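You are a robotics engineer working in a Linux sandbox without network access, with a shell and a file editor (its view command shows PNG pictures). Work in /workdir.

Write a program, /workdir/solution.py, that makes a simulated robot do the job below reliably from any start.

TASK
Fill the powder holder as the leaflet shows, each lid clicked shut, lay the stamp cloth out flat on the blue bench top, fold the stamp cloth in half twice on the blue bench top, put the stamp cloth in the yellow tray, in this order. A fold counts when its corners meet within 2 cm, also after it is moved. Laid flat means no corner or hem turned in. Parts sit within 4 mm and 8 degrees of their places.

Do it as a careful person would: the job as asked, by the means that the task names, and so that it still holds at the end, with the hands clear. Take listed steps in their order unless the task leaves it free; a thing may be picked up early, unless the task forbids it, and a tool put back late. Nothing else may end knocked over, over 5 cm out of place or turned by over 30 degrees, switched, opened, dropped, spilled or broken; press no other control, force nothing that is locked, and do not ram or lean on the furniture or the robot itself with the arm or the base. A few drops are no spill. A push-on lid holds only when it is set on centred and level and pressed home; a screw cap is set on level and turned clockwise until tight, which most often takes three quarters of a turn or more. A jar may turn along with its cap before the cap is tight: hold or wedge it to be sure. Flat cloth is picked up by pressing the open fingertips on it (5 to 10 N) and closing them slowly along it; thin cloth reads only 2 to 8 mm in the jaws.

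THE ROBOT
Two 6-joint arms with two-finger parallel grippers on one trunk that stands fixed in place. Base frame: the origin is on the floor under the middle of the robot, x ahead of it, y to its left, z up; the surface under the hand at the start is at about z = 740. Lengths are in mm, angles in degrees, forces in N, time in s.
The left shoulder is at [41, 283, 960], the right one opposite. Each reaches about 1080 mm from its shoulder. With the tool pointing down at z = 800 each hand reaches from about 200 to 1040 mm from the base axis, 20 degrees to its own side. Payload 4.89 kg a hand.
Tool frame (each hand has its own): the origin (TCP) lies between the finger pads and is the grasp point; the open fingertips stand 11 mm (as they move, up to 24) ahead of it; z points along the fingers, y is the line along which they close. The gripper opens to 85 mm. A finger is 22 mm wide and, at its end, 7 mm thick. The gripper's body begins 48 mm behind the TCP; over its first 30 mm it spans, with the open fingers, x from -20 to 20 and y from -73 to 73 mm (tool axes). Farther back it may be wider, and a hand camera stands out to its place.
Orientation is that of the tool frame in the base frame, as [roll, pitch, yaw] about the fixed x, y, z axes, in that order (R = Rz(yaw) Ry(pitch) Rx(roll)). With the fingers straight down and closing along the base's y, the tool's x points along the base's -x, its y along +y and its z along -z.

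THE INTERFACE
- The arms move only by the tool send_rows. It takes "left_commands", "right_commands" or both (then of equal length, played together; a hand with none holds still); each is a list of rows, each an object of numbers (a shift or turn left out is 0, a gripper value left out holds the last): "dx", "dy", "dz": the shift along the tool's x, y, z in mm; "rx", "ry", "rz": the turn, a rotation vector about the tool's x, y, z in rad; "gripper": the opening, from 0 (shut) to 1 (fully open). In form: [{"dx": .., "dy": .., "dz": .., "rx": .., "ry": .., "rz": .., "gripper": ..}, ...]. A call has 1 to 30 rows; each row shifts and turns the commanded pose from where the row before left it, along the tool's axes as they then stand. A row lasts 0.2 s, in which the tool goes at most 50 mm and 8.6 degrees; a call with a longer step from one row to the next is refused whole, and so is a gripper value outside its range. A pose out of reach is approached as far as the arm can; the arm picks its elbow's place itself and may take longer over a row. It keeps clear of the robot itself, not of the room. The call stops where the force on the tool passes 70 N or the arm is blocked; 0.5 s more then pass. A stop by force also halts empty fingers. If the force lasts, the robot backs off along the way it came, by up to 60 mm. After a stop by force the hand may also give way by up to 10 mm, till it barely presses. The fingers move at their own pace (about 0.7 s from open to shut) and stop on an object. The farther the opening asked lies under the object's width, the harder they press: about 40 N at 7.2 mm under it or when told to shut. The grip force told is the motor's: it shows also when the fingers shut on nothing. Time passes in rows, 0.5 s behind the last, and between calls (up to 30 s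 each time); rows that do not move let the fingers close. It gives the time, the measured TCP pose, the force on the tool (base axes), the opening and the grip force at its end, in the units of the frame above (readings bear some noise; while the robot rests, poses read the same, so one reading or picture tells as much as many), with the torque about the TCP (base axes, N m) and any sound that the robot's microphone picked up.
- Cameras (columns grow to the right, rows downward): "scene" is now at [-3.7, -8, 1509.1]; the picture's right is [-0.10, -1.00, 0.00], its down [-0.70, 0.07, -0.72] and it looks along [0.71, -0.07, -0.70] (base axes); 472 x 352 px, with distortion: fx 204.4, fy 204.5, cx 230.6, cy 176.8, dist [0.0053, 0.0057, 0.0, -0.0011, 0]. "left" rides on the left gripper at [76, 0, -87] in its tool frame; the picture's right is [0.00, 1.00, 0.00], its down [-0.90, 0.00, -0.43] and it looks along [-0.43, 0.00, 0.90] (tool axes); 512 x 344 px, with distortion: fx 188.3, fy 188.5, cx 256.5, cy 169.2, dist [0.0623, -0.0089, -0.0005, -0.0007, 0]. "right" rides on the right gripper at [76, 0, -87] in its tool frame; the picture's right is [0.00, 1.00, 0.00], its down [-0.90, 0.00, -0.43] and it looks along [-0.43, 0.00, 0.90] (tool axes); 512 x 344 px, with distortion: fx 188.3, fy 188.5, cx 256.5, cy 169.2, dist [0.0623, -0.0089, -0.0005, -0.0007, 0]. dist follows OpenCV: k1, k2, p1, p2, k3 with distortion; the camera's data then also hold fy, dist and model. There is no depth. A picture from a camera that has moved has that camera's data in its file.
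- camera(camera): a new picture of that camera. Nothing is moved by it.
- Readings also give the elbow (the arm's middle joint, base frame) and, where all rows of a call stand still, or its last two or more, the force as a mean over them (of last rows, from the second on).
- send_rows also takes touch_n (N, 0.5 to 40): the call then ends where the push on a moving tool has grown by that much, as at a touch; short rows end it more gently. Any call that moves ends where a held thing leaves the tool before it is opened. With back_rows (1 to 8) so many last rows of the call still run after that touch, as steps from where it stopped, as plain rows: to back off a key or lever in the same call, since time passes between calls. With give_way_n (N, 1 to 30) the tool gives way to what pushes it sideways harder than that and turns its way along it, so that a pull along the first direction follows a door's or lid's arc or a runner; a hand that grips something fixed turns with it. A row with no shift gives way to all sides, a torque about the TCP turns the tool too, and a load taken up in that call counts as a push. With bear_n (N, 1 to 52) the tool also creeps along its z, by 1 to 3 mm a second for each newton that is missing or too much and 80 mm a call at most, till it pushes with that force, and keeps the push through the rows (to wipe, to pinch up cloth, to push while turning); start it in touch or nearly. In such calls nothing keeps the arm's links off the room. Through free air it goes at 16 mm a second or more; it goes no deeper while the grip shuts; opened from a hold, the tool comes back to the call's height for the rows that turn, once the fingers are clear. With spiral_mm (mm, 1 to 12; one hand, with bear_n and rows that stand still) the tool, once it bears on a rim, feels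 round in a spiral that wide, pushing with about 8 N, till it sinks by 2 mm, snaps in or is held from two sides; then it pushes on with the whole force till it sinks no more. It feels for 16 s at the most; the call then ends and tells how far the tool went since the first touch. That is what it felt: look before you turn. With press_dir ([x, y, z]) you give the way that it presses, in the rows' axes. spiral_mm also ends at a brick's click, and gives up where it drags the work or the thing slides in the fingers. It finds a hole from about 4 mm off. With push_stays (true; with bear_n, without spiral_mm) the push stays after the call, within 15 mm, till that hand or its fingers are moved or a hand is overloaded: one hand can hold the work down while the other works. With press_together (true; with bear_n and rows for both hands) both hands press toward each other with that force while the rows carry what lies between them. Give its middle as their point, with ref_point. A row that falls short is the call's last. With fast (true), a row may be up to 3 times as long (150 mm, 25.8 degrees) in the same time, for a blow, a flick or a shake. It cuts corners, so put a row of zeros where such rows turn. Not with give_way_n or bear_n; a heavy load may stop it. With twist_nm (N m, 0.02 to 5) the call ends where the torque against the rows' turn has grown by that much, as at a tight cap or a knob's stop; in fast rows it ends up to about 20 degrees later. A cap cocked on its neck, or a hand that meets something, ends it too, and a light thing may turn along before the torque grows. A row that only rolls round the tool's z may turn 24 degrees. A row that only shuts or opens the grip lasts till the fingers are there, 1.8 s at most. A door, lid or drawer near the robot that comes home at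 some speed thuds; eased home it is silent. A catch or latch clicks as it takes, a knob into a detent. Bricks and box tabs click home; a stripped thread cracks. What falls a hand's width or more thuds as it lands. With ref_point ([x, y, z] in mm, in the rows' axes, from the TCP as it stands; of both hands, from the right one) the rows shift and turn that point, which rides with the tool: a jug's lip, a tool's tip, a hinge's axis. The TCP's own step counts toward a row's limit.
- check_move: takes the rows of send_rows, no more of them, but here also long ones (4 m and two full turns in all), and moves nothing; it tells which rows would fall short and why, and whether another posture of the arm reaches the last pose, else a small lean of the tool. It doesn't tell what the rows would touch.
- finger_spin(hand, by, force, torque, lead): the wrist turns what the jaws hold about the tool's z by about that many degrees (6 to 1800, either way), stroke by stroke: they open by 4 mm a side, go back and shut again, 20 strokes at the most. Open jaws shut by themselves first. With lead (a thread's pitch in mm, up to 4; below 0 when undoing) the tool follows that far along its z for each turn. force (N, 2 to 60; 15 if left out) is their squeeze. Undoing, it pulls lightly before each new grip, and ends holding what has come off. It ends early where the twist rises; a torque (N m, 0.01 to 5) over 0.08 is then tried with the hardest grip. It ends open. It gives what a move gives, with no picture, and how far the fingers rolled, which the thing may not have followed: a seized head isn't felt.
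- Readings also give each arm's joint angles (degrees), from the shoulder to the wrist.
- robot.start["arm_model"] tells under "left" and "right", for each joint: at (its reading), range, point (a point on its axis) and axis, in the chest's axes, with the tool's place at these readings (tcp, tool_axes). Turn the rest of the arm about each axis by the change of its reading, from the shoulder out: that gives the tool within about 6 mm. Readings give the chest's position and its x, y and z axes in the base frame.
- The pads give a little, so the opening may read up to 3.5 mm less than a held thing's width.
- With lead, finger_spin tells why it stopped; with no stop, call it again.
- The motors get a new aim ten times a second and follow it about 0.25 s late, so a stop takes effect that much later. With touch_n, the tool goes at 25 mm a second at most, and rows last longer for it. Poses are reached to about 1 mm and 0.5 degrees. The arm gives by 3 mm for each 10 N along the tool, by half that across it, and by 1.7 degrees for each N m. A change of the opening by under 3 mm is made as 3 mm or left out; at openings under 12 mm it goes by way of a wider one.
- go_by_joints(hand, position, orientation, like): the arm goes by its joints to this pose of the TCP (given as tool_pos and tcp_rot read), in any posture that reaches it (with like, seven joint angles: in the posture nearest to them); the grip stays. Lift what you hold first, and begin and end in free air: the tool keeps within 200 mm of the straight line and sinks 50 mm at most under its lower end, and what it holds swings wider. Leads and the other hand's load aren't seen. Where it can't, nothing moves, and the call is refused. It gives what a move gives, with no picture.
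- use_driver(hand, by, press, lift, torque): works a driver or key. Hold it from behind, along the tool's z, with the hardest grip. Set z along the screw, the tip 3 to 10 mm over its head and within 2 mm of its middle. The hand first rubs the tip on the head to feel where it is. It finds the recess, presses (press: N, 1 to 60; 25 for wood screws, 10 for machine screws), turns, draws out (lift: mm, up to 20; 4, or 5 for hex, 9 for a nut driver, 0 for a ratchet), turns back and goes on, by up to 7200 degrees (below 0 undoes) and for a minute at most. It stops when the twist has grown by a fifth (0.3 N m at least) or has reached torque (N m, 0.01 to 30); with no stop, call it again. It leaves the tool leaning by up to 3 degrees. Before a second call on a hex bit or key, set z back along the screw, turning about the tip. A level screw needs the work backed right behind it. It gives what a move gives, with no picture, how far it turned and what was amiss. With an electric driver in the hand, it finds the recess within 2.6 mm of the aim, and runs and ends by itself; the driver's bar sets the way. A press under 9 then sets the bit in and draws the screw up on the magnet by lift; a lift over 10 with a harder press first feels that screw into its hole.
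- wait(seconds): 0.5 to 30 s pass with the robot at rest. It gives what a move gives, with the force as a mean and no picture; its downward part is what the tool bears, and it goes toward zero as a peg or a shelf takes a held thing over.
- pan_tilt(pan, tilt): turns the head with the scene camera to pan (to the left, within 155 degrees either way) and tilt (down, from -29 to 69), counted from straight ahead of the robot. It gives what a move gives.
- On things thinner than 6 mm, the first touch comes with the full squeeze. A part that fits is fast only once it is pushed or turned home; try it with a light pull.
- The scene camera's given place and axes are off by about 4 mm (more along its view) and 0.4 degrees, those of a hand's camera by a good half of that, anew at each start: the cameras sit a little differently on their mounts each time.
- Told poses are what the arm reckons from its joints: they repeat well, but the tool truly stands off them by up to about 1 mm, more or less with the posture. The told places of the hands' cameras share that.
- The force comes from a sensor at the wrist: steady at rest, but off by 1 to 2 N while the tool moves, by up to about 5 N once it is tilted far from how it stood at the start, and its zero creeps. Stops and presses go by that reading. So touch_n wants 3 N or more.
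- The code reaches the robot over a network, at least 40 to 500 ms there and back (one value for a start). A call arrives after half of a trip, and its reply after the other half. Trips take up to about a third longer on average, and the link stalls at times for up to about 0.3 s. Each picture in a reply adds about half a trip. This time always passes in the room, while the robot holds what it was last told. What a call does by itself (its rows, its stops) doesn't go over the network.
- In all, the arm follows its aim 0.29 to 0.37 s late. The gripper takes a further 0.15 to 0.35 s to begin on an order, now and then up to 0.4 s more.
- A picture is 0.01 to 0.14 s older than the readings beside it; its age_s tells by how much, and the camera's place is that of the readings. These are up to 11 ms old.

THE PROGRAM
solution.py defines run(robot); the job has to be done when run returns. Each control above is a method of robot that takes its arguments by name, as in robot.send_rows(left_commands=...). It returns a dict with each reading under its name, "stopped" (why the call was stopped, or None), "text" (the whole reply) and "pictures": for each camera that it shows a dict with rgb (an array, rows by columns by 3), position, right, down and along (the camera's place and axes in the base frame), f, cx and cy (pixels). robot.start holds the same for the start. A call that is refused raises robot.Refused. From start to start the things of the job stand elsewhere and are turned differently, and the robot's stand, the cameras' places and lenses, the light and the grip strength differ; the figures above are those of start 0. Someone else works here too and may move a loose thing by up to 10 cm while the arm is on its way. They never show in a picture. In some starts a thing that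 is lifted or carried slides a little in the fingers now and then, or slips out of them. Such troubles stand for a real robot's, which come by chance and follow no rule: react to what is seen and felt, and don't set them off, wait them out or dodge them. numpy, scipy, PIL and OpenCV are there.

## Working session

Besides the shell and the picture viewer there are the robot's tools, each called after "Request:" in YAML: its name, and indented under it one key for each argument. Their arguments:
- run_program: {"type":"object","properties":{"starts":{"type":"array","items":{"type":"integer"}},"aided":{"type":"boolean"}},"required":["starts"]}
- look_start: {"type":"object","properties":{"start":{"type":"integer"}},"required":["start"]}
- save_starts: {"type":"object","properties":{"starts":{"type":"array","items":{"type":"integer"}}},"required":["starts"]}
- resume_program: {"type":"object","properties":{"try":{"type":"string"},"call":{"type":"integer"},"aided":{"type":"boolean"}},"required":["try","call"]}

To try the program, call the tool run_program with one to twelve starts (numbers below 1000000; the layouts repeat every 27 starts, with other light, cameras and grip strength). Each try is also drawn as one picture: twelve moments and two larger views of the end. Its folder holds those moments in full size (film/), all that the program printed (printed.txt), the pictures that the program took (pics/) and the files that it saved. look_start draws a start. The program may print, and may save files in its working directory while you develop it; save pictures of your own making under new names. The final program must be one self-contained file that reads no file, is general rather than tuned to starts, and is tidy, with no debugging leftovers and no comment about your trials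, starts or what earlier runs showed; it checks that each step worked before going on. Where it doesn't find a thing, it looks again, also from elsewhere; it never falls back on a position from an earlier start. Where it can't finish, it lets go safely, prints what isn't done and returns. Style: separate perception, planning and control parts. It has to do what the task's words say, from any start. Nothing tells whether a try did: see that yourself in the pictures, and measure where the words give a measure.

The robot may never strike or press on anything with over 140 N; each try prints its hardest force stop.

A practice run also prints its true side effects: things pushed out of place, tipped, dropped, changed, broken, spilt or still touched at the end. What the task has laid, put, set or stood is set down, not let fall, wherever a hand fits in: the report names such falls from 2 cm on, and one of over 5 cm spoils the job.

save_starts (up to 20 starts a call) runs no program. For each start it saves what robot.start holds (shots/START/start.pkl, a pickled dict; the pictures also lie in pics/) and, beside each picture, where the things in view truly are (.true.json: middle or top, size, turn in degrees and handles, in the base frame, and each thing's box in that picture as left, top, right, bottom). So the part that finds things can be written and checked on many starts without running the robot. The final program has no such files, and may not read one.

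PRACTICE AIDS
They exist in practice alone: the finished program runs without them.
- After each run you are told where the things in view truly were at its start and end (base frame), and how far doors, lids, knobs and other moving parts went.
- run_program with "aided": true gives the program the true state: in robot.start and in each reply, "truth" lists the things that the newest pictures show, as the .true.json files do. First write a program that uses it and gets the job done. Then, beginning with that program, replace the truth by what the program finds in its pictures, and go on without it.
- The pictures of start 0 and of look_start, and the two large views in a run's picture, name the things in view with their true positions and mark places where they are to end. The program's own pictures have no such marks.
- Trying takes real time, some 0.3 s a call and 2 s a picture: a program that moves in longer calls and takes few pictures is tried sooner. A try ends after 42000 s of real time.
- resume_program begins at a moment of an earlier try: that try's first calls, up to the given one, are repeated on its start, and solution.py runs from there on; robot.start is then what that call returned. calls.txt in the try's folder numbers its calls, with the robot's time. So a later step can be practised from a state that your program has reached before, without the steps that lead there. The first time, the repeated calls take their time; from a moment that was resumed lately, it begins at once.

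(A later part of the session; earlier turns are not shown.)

View /workdir/tmp/a.png

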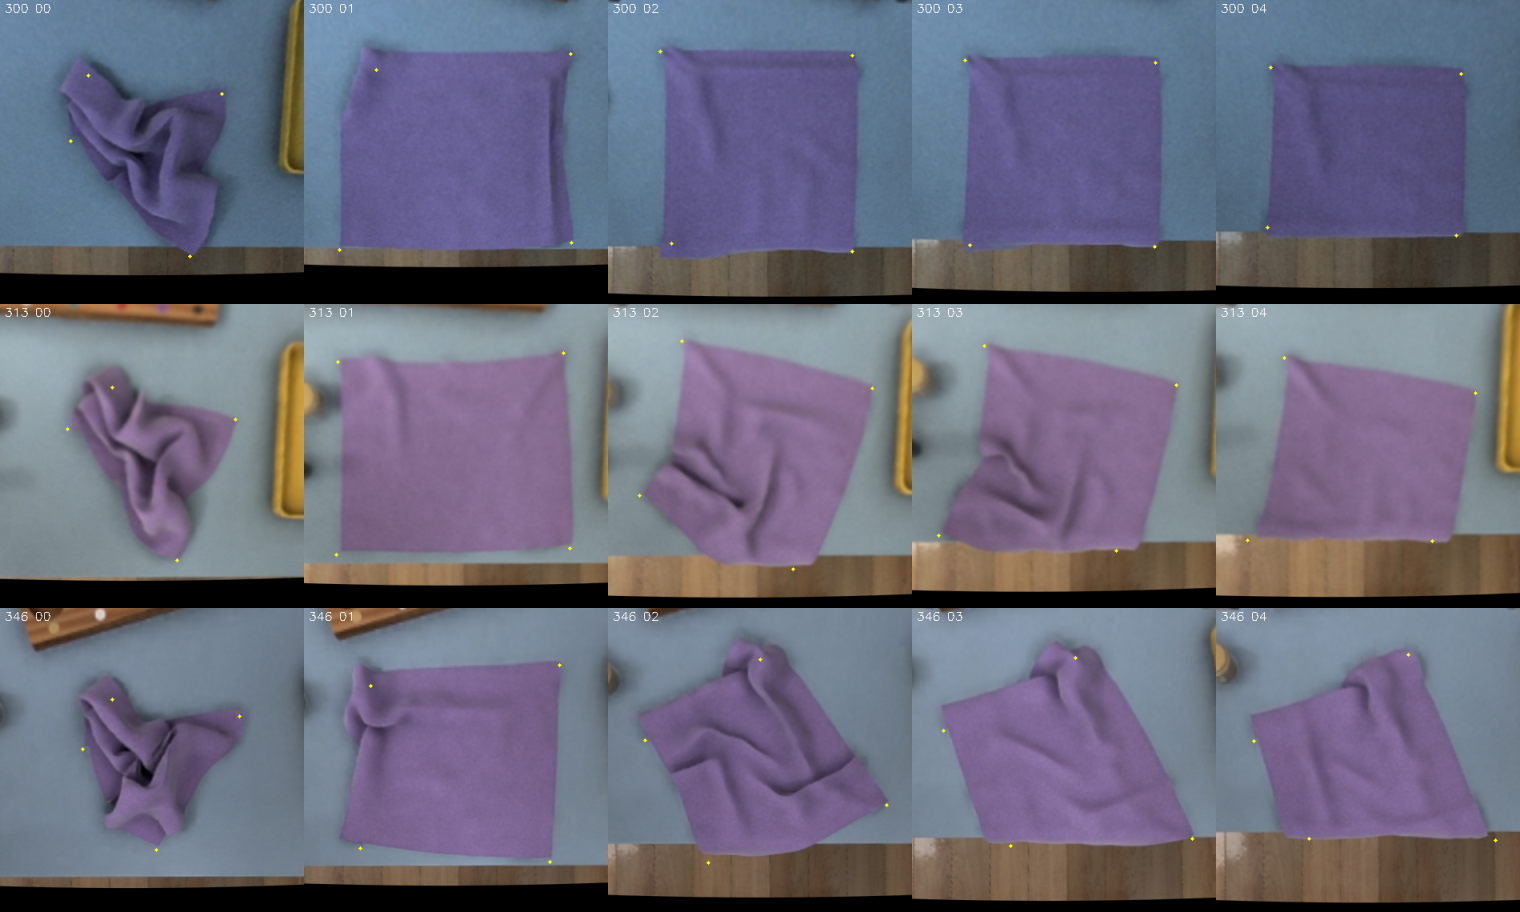

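```bash
cd /workdir; ls; ls src dev; wc -l src/*.py
```

```text
dev
pics
runs
shots
solution.py
src
start0
tmp
dev:
base0.py
body0.py
bot1.py
build.sh
cam0.py
clothlib.py
devlib.py
devtail.py
e1.py
e10.py
e2.py
e3.py
e4.py
e5.py
e6.py
e7.py
e8.py
e9.py
f1.py
kin.py
lab.py
mock0.py
mock1.py
mock2.py
mock3.py

src:
a_geometry.py
b_view.py
c2_cloth_sight.py
d1_space.py
d3_cloth_plan.py
e_body.py
g_cloth.py
  125 src/a_geometry.py
   69 src/b_view.py
  102 src/c2_cloth_sight.py
   75 src/d1_space.py
   85 src/d3_cloth_plan.py
   91 src/e_body.py
  239 src/g_cloth.py
  786 total
```

```bash
cd /workdir; cat src/a_geometry.py src/b_view.py
```

```text
import itertools

import cv2
import numpy as np
from scipy import ndimage
from scipy.spatial.transform import Rotation

# ======================================================================================
# Geometry. A pose is [x, y, z, yaw, lean, cant]: at zero angles the fingers point down
# and close along y, with the camera on the robot's side; a negative lean swings the
# fingertips toward the camera's side.
# ======================================================================================

HANDS = ('left', 'right')
SIDE = {'left': 1.0, 'right': -1.0}
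UP = np.array([0.0, 0.0, 1.0])
FINGERS_DOWN = np.diag([-1.0, 1.0, -1.0])
OPEN = 85.0


def unit(v):
    return np.asarray(v, float) / max(np.linalg.norm(v), 1e-9)


def wrap(degrees):
    return (degrees + 180.0) % 360.0 - 180.0


def heading(degrees):
    a = np.radians(degrees)
    return np.stack([np.cos(a), np.sin(a)], -1)


def bearing(v):
    v = np.asarray(v)
    return np.degrees(np.arctan2(v[..., 1], v[..., 0]))


def left_of(v):
    return np.stack([-v[..., 1], v[..., 0]], -1)


def turned(v, degrees):
    cos, sin = heading(degrees)
    return np.asarray(v) * cos + left_of(np.asarray(v)) * sin


def at_height(xy, z):
    xy = np.asarray(xy, float)[..., :2]
    return np.concatenate([xy, np.broadcast_to(np.asarray(z, float)[..., None], xy.shape[:-1] + (1,))], -1)


def axes_of(pose):
    """The tool's axes (as columns) for one pose or an array of poses."""
    angles = np.asarray(pose, float)[..., 3:] * [1, -1, 1]
    rotation = Rotation.from_euler('ZYX', angles.reshape(-1, 3), degrees=True).as_matrix()
    return (rotation @ FINGERS_DOWN).reshape(angles.shape[:-1] + (3, 3))


def pose_from(position, axes):
    angles = Rotation.from_matrix(axes @ FINGERS_DOWN).as_euler('ZYX', degrees=True)
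    return np.concatenate([position, angles * [1, -1, 1]])


def pose_with(local, world, yaw, lean=0.0, cant=0.0):
    """The pose that brings the tool's point `local` to the point `world`."""
    angles = np.stack(np.broadcast_arrays(yaw, lean, cant), -1).astype(float)
    axes = axes_of(np.concatenate([np.zeros_like(angles), angles], -1))
    position = world - (axes @ np.asarray(local, float)[..., None])[..., 0]
    return np.concatenate(np.broadcast_arrays(position, angles), -1)


def tip_pose(tip, pitch, yaw, lean=0.0, turn=0.0):
    """The pose with the shut fingertips at `tip`, pitched ahead from (yaw, lean), then turned about the vertical."""
    axes = axes_of([0, 0, 0, turn, pitch, 0]) @ FINGERS_DOWN @ axes_of([0, 0, 0, yaw, lean, 0])
    return pose_from(np.asarray(tip, float) - tip_ahead(0) * axes[:, 2], axes)


def shifted(pose, dx=0.0, dy=0.0, dz=0.0):
    return np.asarray(pose, float) + [dx, dy, dz, 0, 0, 0]


def tip_ahead(opening):
    """How far the fingertips stand ahead of the TCP."""
    return float(np.interp(opening, [0, 15, 30, 45, 60, 72, 85], [23.9, 24.1, 23.2, 21.6, 18.6, 15.3, 10.7]))


def arm_posture(hand, pose):
    """Stretch of the arm (mm), roll of its last joint, bearing of its plane, and its two wrist points."""
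    pose = np.asarray(pose, float)
    axes = axes_of(pose)
    shoulder = np.array([60.0, 420.0 * SIDE[hand], 960.0])
    outer = pose[..., :3] - 242.0 * axes[..., 2]
    span = outer - shoulder
    aside = np.arcsin(np.minimum(1.0, 134.0 / np.hypot(span[..., 0], span[..., 1])))
    plane = bearing(span) + SIDE[hand] * np.degrees(aside)
    link = np.cross(axes[..., 2], at_height(heading(plane + 90), 0.0))
    link /= np.linalg.norm(link, axis=-1, keepdims=True)
    inner = outer - 100.0 * link
    ahead = ((inner - shoulder)[..., :2] * heading(plane)).sum(-1)
    roll = np.degrees(np.arctan2((np.cross(link, axes[..., 0]) * axes[..., 2]).sum(-1),
                                 -(link * axes[..., 0]).sum(-1)))
    return np.hypot(ahead, inner[..., 2] - shoulder[2]), roll, plane, inner, outer


def unwound(hand, pose):
    """The same pose, its yaw counted so that going between two such poses keeps the roll in range."""
    pose = np.array(pose, float)
    _, roll, plane, _, _ = arm_posture(hand, pose)
    pose[..., 3] = roll + plane + wrap(pose[..., 3] - roll - plane)
    return pose


def wrist_bend(hand, pose):
    """The reading of the first wrist joint, which grows as the fingers point ahead close to the robot."""
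    stretch, _, plane, inner, outer = arm_posture(hand, pose)
    chord = np.arccos(np.clip((inner[..., 2] - 960.0) / stretch, -1, 1))
    forearm = chord + np.arccos(np.clip((stretch ** 2 + 392.0 ** 2 - 425.0 ** 2) / (2 * 392.0 * stretch), -1, 1))
    link = outer - inner
    return np.degrees(forearm + np.arctan2(link[..., 2], (link[..., :2] * heading(plane)).sum(-1)))


def within_reach(hand, pose, spare=0.0):
    stretch, roll, _, _, _ = arm_posture(hand, pose)
    return (stretch < 808.0 - spare) & (np.abs(roll) < 170.0 - spare / 3) & (wrist_bend(hand, pose) < 265.0)


# ======================================================================================
# Perception: pictures. A colour is (log red/green, log blue/green, log brightness), all
# counted from the bench's blue in the same picture, which takes out light and colour cast.
# ======================================================================================

BENCH_Z = 740.0
COLOURS = {
    'blue': (0.0, 0.0), 'white': (0.13, -0.12), 'gold': (0.29, -0.51), 'teal': (-0.53, -0.11),
    'red': (1.03, -0.14), 'purple': (0.29, 0.22), 'brown': (0.36, -0.31), 'wood': (0.46, -0.49),
    'yellow': (0.35, -0.97)}
GRIPPER_OUTLINE = np.array([[0, 0.62], [0.4, 0.62], [0.46, 0.53], [0.32, 0.37], [0.32, 0.1],
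                            [0.48, 0.1], [0.7, 0.33], [1.05, 0.48], [1.5, 0.78], [1.5, 1.1], [0, 1.1]])


def plan_grid(low, high, step):
    """Points of the bench's plane, as an array of rows (x) by columns (y)."""
    return np.stack(np.meshgrid(np.arange(low[0], high[0], step), np.arange(low[1], high[1], step),
                                indexing='ij'), -1)


class View:
    """A hand camera's picture with the camera's place."""

    def __init__(self, picture, cast=None):
        self.origin = np.array(picture['position'], float)
        u, _, vt = np.linalg.svd(np.array([picture[k] for k in ('right', 'down', 'along')], float))
        self.axes = u @ vt
        self.focal = np.array([picture['f'], picture.get('fy', picture['f'])])
        self.middle = np.array([picture['cx'], picture['cy']])
        self.lens = picture['dist']
        self.rgb = np.asarray(picture['rgb'], np.float32)
        self.clear = np.ones(self.rgb.shape[:2], np.float32)
        for mirror in (1, -1):
            cv2.fillPoly(self.clear, [np.int32(GRIPPER_OUTLINE * [mirror, 1] * self.focal + self.middle)], 0)
        logs = np.log(cv2.GaussianBlur(self.rgb, (0, 0), 0.6) + 6)
        colour = np.dstack([logs[..., 0] - logs[..., 1], logs[..., 2] - logs[..., 1], logs.mean(-1)])
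        self.cast = self._commonest(colour) if cast is None else cast
        bench = (np.linalg.norm(colour[..., :2] - self.cast, axis=-1) < 0.06) & (self.clear > 0)
        level = np.percentile(colour[..., 2][bench if bench.sum() > 500 else self.clear > 0], 60)
        self.colour = colour - np.float32([*self.cast, level])

    def _commonest(self, colour):
        """The hue that covers most of the surface under the camera."""
        points = at_height(self.origin[:2] + plan_grid((0, -300), (300, 300), 4), BENCH_Z)
        hues = self.sample(colour, points)[self.sample(self.clear, points) > 0.99][:, :2]
        counts, first, second = np.histogram2d(*hues.T, bins=100, range=[[-1, 1], [-1, 1]])
        i, j = np.unravel_index(ndimage.gaussian_filter(counts, 1).argmax(), counts.shape)
        return np.median(hues[np.linalg.norm(hues - [first[i] + 0.01, second[j] + 0.01], axis=1) < 0.06], 0)

    def project(self, points):
        local = (np.asarray(points, float) - self.origin) @ self.axes.T
        x, y = np.moveaxis(local[..., :2] / np.maximum(local[..., 2:], 1e-3), -1, 0)
        k1, k2, p1, p2, k3 = self.lens
        r2 = np.minimum(x * x + y * y, 3.5)
        gain = 1 + r2 * (k1 + r2 * (k2 + r2 * k3))
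        bent = np.stack([x * gain + 2 * p1 * x * y + p2 * (r2 + 2 * x * x),
                         y * gain + 2 * p2 * x * y + p1 * (r2 + 2 * y * y)], -1)
        return np.where(r2[..., None] < 3.5, bent * self.focal + self.middle, -1e4)

    def sample(self, image, points):
        """The values of an image of this view's size at a two-dimensional array of points."""
        return cv2.remap(image, self.project(points).astype(np.float32), None, cv2.INTER_LINEAR)

    def likeness(self, name, width=0.12):
        """How much each pixel looks like the colour, from 0 to 1."""
        miss = np.linalg.norm(self.colour[..., :2] - np.float32(COLOURS[name]), axis=-1)
        return 1 / (1 + (miss / width) ** 4)
```

```bash
cd /workdir; cat src/c2_cloth_sight.py src/d1_space.py
```

```text
# ======================================================================================
# Perception: the cloth.
# ======================================================================================

CLOTH_SIZE = np.array([298.0, 240.0])


class Cloth:
    """The cloth's outline on the bench, and the four-sided figure that fits it best.

    The figure's corners and the outline's tips go counter-clockwise, a long side first.
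    """

    def __init__(self, outline, whole):
        self.outline, self.whole = outline, whole
        moments = cv2.moments(outline)
        self.centre = np.array([moments['m10'], moments['m01']]) / moments['m00']
        self.spread = moments['m00'] / CLOTH_SIZE.prod()
        _, size, turn = cv2.minAreaRect(outline)
        self.size = np.sort(size)[::-1]
        self.turn = turn if size[0] > size[1] else turn + 90
        self.ends = [int(np.argmax(outline @ heading(self.turn + a))) for a in (225, 315, 45, 135)]
        self.tips = outline[self.ends].astype(float)
        lines = [self._side(self.ends[k], self.ends[(k + 1) % 4]) for k in range(4)]
        crossings = np.array([np.cross(lines[k - 1], lines[k]) for k in range(4)])
        self.corners = crossings[:, :2] / np.where(np.abs(crossings[:, 2:]) > 1e-6, crossings[:, 2:], 1e-6)
        self.sides = np.linalg.norm(np.roll(self.corners, -1, 0) - self.corners, axis=1)
        self.gaps = np.linalg.norm(self.corners - self.tips, axis=1)

    @classmethod
    def seen_in(cls, view, near):
        """The largest patch of the cloth's colour round that place, or None."""
        low = np.asarray(near[:2]) - 330
        points = at_height(plan_grid(low, low + 660, 1.0), BENCH_Z + 2)
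        clear = view.sample(view.clear, points)
        patch = cv2.GaussianBlur(view.sample(view.likeness('purple', 0.18), points) * clear, (0, 0), 1) > 0.5
        patch = cv2.morphologyEx(np.uint8(patch), cv2.MORPH_OPEN, np.ones((3, 3)))
        contours, _ = cv2.findContours(patch, cv2.RETR_EXTERNAL, cv2.CHAIN_APPROX_NONE)
        contour = max(contours, key=cv2.contourArea, default=None)
        if contour is None or cv2.contourArea(contour) < 4000:
            return None
        cells = contour[:, 0, ::-1]
        whole = cv2.erode(clear, np.ones((9, 9)), borderValue=0)[tuple(cells.T)].min() > 0.5
        outline = np.float32(ndimage.gaussian_filter1d(cells + low, 1.5, axis=0, mode='wrap'))
        return cls(outline if cv2.contourArea(outline, True) > 0 else outline[::-1].copy(), whole)

    def _side(self, first, last):
        """The line, as [a, b, c] of ax + by + c = 0, along the outline between two of its points."""
        count = max((last - first) % len(self.outline), 8)
        points = self.outline[(first + np.arange(count // 12, count - count // 12)) % len(self.outline)]
        vx, vy, x, y = cv2.fitLine(points, cv2.DIST_HUBER, 1.0, 0.01, 0.01).ravel()
        return np.array([-vy, vx, vy * x - vx * y], float)

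    def side(self, k):
        return self.corners[[k % 4, (k + 1) % 4]]

    def side_facing(self, way, among=range(4)):
        """The number of the figure's side that faces that way most nearly."""
        return max(among, key=lambda k: -left_of(unit(np.diff(self.side(k), axis=0)[0])) @ way)

    def is_flat(self):
        return self.spread > 0.97 and self.gaps.max() < 9 and (self.sides > np.tile(CLOTH_SIZE, 2) - 7).all()

    def is_neat(self, size, slack):
        """Whether it is a rectangle of about that size, as a well folded cloth is."""
        excess = self.sides - np.tile(np.sort(size)[::-1], 2)
        return excess.max() < slack and excess.min() > -14 and self.gaps.max() < 14

    def overhang(self, front):
        """The left and right ends of the part that stands out over the bench's edge, or None."""
        beyond = self.outline[self.outline[:, 0] < front - 4]
        return beyond[[np.argmax(beyond @ [-1, side]) for side in (1, -1)]] if len(beyond) > 60 else None

    def wedge(self, index, reach):
        """The outline's angle at one of its points, and the way into the cloth from there."""
        ring = np.roll(self.outline, -index, 0) - self.outline[index]
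        beyond = np.linalg.norm(ring, axis=1) > reach
        ahead, behind = bearing(ring[beyond.argmax()]), bearing(ring[::-1][beyond[::-1].argmax()])
        angle = (behind - ahead) % 360
        return angle, heading(ahead + angle / 2)

    def points(self):
        """Where the outline is pointed like a corner: (index, how unlike a corner) for each such place."""
        indices = np.arange(0, len(self.outline), 2)
        angles = np.array([[self.wedge(i, reach)[0] for reach in (14, 30)] for i in indices])
        mean = angles.mean(1)
        best = (mean == ndimage.minimum_filter1d(mean, 25, mode='wrap')) & (mean < 145)
        return list(zip(indices[best], np.maximum(angles[best] - [100, 95], 0).mean(1)))

    def hems(self):
        """Stretches of the outline that look like a whole hem, as (flaw, its two ends), the likeliest first."""
        found = []
        for (first, first_flaw), (second, second_flaw) in itertools.permutations(self.points(), 2):
            stretch = np.roll(self.outline - self.outline[first], -first, 0)[:(second - first) % len(self.outline) + 1]
            wave = np.abs(stretch @ left_of(unit(stretch[-1]))).max()
            short = CLOTH_SIZE - np.linalg.norm(stretch[-1])
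            miss = np.maximum(short - 4, -2 * (short + 6)).clip(0).min()
            if wave < 28 and miss < 30:
                found.append((0.5 * (first_flaw + second_flaw) + 0.7 * wave + miss, self.outline[[first, second]]))
        return sorted(found, key=lambda hem: hem[0])


# ======================================================================================
# Planning: free space and routes.
# ======================================================================================

PARKED = {hand: np.array([620.0, 470.0 * SIDE[hand], 930.0]) for hand in HANDS}
TRAVEL_Z = 860.0


class Block:
    """Something that stands on the bench: an upright box with rounded corners."""

    def __init__(self, centre, top, half=(0.0, 0.0), turn=0.0, radius=0.0):
        self.centre, self.top, self.half, self.turn, self.radius = np.array(centre[:2], float), top, half, turn, radius

    def gap(self, points):
        """Distance from the outline, seen from above."""
        offset, along = np.asarray(points)[..., :2] - self.centre, heading(self.turn)
        beyond = np.abs(np.stack([offset @ along, offset @ left_of(along)], -1)) - self.half
        return np.linalg.norm(np.maximum(beyond, 0), axis=-1) + np.minimum(beyond.max(-1), 0) - self.radius

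    def distance(self, points):
        return np.hypot(np.maximum(self.gap(points), 0), np.maximum(points[..., 2] - self.top, 0))


def hand_balls(hand, poses, opening):
    """Balls that cover the fingers, palm, camera and wrist at these poses: their centres and radii."""
    tip, half = tip_ahead(opening), opening / 2
    right_half = [(x, half + 3.5, tip - 4, 4.5) for x in (-7, 0, 7)] + [(x, half + 5, tip - 16, 6) for x in (-6, 6)]
    right_half += [(0, half + 9, tip - 32, 12), (0, half + 14, tip - 50, 16), (0, 40 + half / 3, -60, 21),
                   (0, 22, -68, 22), (76, 32, -94, 21)]
    balls = np.array(right_half + [(x, -y, z, r) for x, y, z, r in right_half] + [
        (76, 0, -94, 21), (46, 0, -112, 22), (0, 0, -112, 42), (0, 0, -158, 43), (0, 0, -200, 50), (0, 0, -242, 58)])
    poses = np.asarray(poses, float)
    centres = poses[..., None, :3] + balls[:, :3] @ np.swapaxes(axes_of(poses), -1, -2)
    return np.concatenate([centres, arm_posture(hand, poses)[3][..., None, :]], -2), np.append(balls[:, 3], 60)


def clearance(hand, poses, opening, blocks):
    """How near the hand comes to the blocks, or its body to the bench, at each pose."""
    centres, radii = hand_balls(hand, poses, opening)
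    distance = np.where(radii > 10, centres[..., 2] - BENCH_Z, np.inf)
    for block in blocks:
        distance = np.minimum(distance, block.distance(centres))
    return (distance - radii).min(-1)


def hands_apart(left, right, opening=OPEN):
    """How near the two hands come to each other at each pair of poses."""
    (a, a_radii), (b, b_radii) = hand_balls('left', left, opening), hand_balls('right', right, opening)
    distance = np.linalg.norm(a[..., :, None, :] - b[..., None, :, :], axis=-1)
    return (distance - a_radii[:, None] - b_radii).min((-1, -2))


def traced(poses, count=10):
    """Evenly spaced poses along each leg of a path."""
    return np.concatenate([np.linspace(a, b, count) for a, b in zip(poses, poses[1:])])


def route(hand, start, goal, opening, blocks, height=TRAVEL_Z, margin=8.0):
    """Five poses that lead from start to goal, over all that stands on the bench; None if none are found."""
    goal = unwound(hand, goal)
    up, over = (np.array([*pose[:2], max(pose[2], height), *pose[3:]]) for pose in (start, goal))
    middle = (up + over) / 2
    inward = np.append(unit(PARKED[hand][:2] * [0.1, 0.9] - middle[:2]), np.zeros(4))
    for pull in (0, 60, 130, 220):
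        for share in (0.5, 0.0, 1.0):
            via = middle + inward * pull
            via[3:] = up[3:] + (over[3:] - up[3:]) * share
            poses = traced([up, via, over], 14)
            ends = min(margin, clearance(hand, [up, over], opening, blocks).min() - 1)
            if within_reach(hand, poses, -3).all() and clearance(hand, poses, opening, blocks).min() > ends:
                return np.array([start, up, via, over, goal])
    return None
```

```bash
cd /workdir; cat src/d3_cloth_plan.py src/e_body.py
```

```text
# ======================================================================================
# Planning: the cloth.
# ======================================================================================

def pinch_options(hand, point, closing, opening, blocks, moves=(), swerves=(0,)):
    """Poses with the fingertips on the bench at that point, from which the hand can make those moves, with costs."""
    swerve, flip, lean = (a.ravel() for a in np.meshgrid(swerves, (-90, 90), (0, 10, -10, 20, -20, 30, -30)))
    lowest = np.stack([11.0 * np.sign(lean), 0 * lean, np.full(lean.shape, tip_ahead(opening))], -1)
    poses = unwound(hand, pose_with(lowest, at_height(point, BENCH_Z), closing + swerve + flip, lean))
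    path = poses[:, None] + np.array([[*move, 0, 0, 0] for move in [(0, 0, 0), (0, 0, 95), *moves]
                                      + [(x, y, 95) for x, y, _ in moves[-1:]]])
    stretch, rolls = arm_posture(hand, path)[:2]
    good = within_reach(hand, path, 3).all(1) & (np.ptp(rolls, axis=1) < 180)
    good &= clearance(hand, path, opening + 6, blocks).min(1) > 2
    costs = np.abs(lean) + 0.4 * np.abs(swerve) + 0.04 * np.abs(rolls[:, 0]) + 0.2 * np.maximum(stretch.max(1) - 780, 0)
    order = [k for k in np.argsort(costs) if good[k]][:10]
    return poses[order], costs[order]


def pinch_pair(points, closings, opening, blocks, moves=(), swerves=(0,), turn=0.0):
    """The best poses for both hands to pinch at once and then turn as a pair, with their cost; or None."""
    (left, left_costs), (right, right_costs) = (
        pinch_options(hand, point, closing, opening, blocks, moves, swerves)
        for hand, point, closing in zip(HANDS, points, closings))
    if not len(left) or not len(right):
        return None
    apart = hands_apart(left[:, None], right[None], opening)
    costs = left_costs[:, None] + right_costs + 0.3 * np.maximum(60 - apart, 0) + 1e4 * (apart < 22)
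    costs += 1e4 * (np.abs(left[:, None, 3] + turn + 15) > 150) + 1e4 * (np.abs(right[:, 3] + turn - 15) > 150)
    i, j = np.unravel_index(costs.argmin(), costs.shape)
    return (costs[i, j], {'left': left[i], 'right': right[j]}) if costs[i, j] < 1e4 else None


def plan_lift(cloth, pairs, depth, opening, blocks):
    """Pinches at one of the pairs (index, index, cost) of the outline's points; None if none can be reached."""
    plans = []
    for first, second, cost in pairs:
        for indices in ((first, second), (second, first)):
            tips = cloth.outline[list(indices)]
            inward = np.array([cloth.wedge(index, 32)[1] for index in indices])
            turn = wrap(90 - bearing(tips[0] - tips[1]))
            plan = abs(turn) < 115 and pinch_pair(tips + inward * depth, bearing(inward) + 90, opening, blocks,
                                                  swerves=(0, 20, -20, 40, -40, 65, -65, 90), turn=turn)
            if plan:
                plans.append((cost + 0.3 * plan[0] + 0.25 * abs(turn), plan[1]))
    return min(plans, key=lambda plan: plan[0], default=(0, None))[1]


def likely_hems(cloth):
    """Pairs of points of a crumpled cloth that may be the two ends of a hem, as plan_lift takes them."""
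    pairs = []
    for (first, first_flaw), (second, second_flaw) in itertools.combinations(cloth.points(), 2):
        start, end = cloth.outline[[first, second]]
        across = (cloth.outline - start) @ left_of(unit(end - start))
        outside = min(across.max(), -across.min())
        if 120 < np.linalg.norm(end - start) < 310:
            pairs.append((first, second, 0.6 * (first_flaw + second_flaw) + 0.6 * outside))
    return sorted(pairs, key=lambda pair: pair[2])[:8]


def plan_shove(press, end, turn, opening, blocks):
    """A hand and its two poses for sliding the cloth by a point that it presses on; None if there are none."""
    plans = []
    for hand, offset in itertools.product(HANDS, (0, 45, -45, 90, -90)):
        yaw = offset - turn / 2 - 15 * SIDE[hand]
        poses = np.array([[*point, BENCH_Z + tip_ahead(opening), angle, 0, 0]
                          for point, angle in ((press, yaw), (end, yaw + turn))])
        path = traced(poses)
        if within_reach(hand, path, 5).all() and clearance(hand, path, opening, blocks).min() > 4:
            plans.append((arm_posture(hand, path)[0].max() + abs(offset), hand, poses))
    return min(plans, key=lambda plan: plan[0], default=(None, None))[1:]


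def first_reachable(hands, options, poses_of, spare=20.0):
    """The first option whose poses, given by poses_of(hand, option), these hands can all reach."""
    return next((option for option in options if all(within_reach(hand, poses_of(hand, option), spare).all()
                                                     for hand in hands)), options[-1])


def arc(start, end, height, angles):
    """Points of half an ellipse that rises from start and comes down at end."""
    angles = np.radians(angles)[:, None]
    return start + (end - start) * (1 - np.cos(angles)) / 2 + UP * height * np.sin(angles)


# ======================================================================================
# Control: the arms.
# ======================================================================================

class Trouble(Exception):
    """A step that did not go as planned."""


class Body:
    """Moves the hands along poses of the base frame, and takes their pictures."""

    def __init__(self, robot):
        self.robot = robot
        self.state = robot.start
        self.cast = dict.fromkeys(HANDS)

    def pose(self, hand):
        axes = Rotation.from_euler('xyz', self.state[hand + '_tcp_rot'], degrees=True).as_matrix()
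        return unwound(hand, pose_from(self.state[hand + '_tool_pos'], axes))

    def width(self, hand):
        return self.state[hand + '_width']

    def force(self, hand):
        return np.array(self.state[hand + '_contact_force'])

    def look(self, hand):
        view = View(self.robot.camera(camera=hand)['pictures'][hand], self.cast[hand])
        self.cast[hand] = view.cast
        return view

    def send(self, rows, **options):
        """Plays rows for one or both hands; tells whether they ran to their end."""
        for k in range(0, len(next(iter(rows.values()))), 30):
            self.state = self.robot.send_rows(**{h + '_commands': r[k:k + 30] for h, r in rows.items()}, **options)
            if self.state['stopped'] or 'out of reach' in self.state['text']:
                return False
        return True

    def go(self, paths, grip=None, step=45.0, swing=8.0, **options):
        """Takes each hand through its poses, the hands keeping time; tells whether they arrived."""
        tracks = {h: np.vstack([self.pose(h), unwound(h, np.atleast_2d(p))]) for h, p in paths.items()}
        legs = [np.diff(track, axis=0) for track in tracks.values()]
        lengths = [np.maximum(np.linalg.norm(leg[:, :3], axis=1) / step, np.linalg.norm(leg[:, 3:], axis=1) / swing)
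                   for leg in legs]
        counts = np.ceil(np.max(lengths, 0)).astype(int).clip(1)
        rows = {}
        for hand, track in tracks.items():
            poses = np.vstack([track[0]] + [np.linspace(a, b, n + 1)[1:] for a, b, n in zip(track, track[1:], counts)])
            axes = axes_of(poses)
            shifts = np.einsum('nji,nj->ni', axes[:-1], np.diff(poses[:, :3], axis=0))
            turns = Rotation.from_matrix(axes[:-1].transpose(0, 2, 1) @ axes[1:]).as_rotvec()
            rows[hand] = [dict(zip(('dx', 'dy', 'dz', 'rx', 'ry', 'rz'), row))
                          for row in np.hstack([shifts, turns]).tolist()]
            if grip is not None:
                rows[hand][0]['gripper'] = grip / OPEN
        if swing > 8.5 or step > 49:
            options['fast'] = True
        return self.send(rows, **options)

    def grip(self, hands, *openings, before=0, **options):
        """Sets the fingers to the openings in turn, after `before` rows at rest."""
        rows = [{'dz': 0.0}] * before + [{'gripper': opening / OPEN} for opening in openings] + [{'dz': 0.0}]
        return self.send({hand: rows for hand in hands}, **options)

    def travel(self, goals, blocks, grip=None, height=TRAVEL_Z):
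        """Takes empty hands to their goals, together where there is room for that, else in turn."""
        routes = {hand: route(hand, self.pose(hand), goal, max(self.width(hand), grip or 0), blocks, height)
                  for hand, goal in goals.items()}
        if any(poses is None for poses in routes.values()):
            raise Trouble('there is no free way for the hand')
        for stages in ([HANDS], [HANDS[:1], HANDS[1:]], [HANDS[1:], HANDS[:1]]):
            now = {hand: self.pose(hand) for hand in HANDS}
            least = min(15, hands_apart(*now.values()) - 1)
            for stage in stages:
                ways = {h: traced(routes[h]) if h in stage and h in routes else now[h][None] for h in HANDS}
                if hands_apart(*ways.values(), opening=60).min() < least:
                    break
                now = {hand: ways[hand][-1] for hand in HANDS}
            else:
                for paths in ({h: routes[h][1:] for h in stage if h in routes} for stage in stages):
                    if paths and not self.go(paths, grip, step=60, swing=18):
                        raise Trouble('the hand was stopped on its way')
                return
        raise Trouble("the hands are in each other's way")

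    def parked(self, hand):
        """A pose out of the other hand's way."""
        return np.array([*PARKED[hand], np.clip(self.pose(hand)[3], -150, 150), 0, 0])
```

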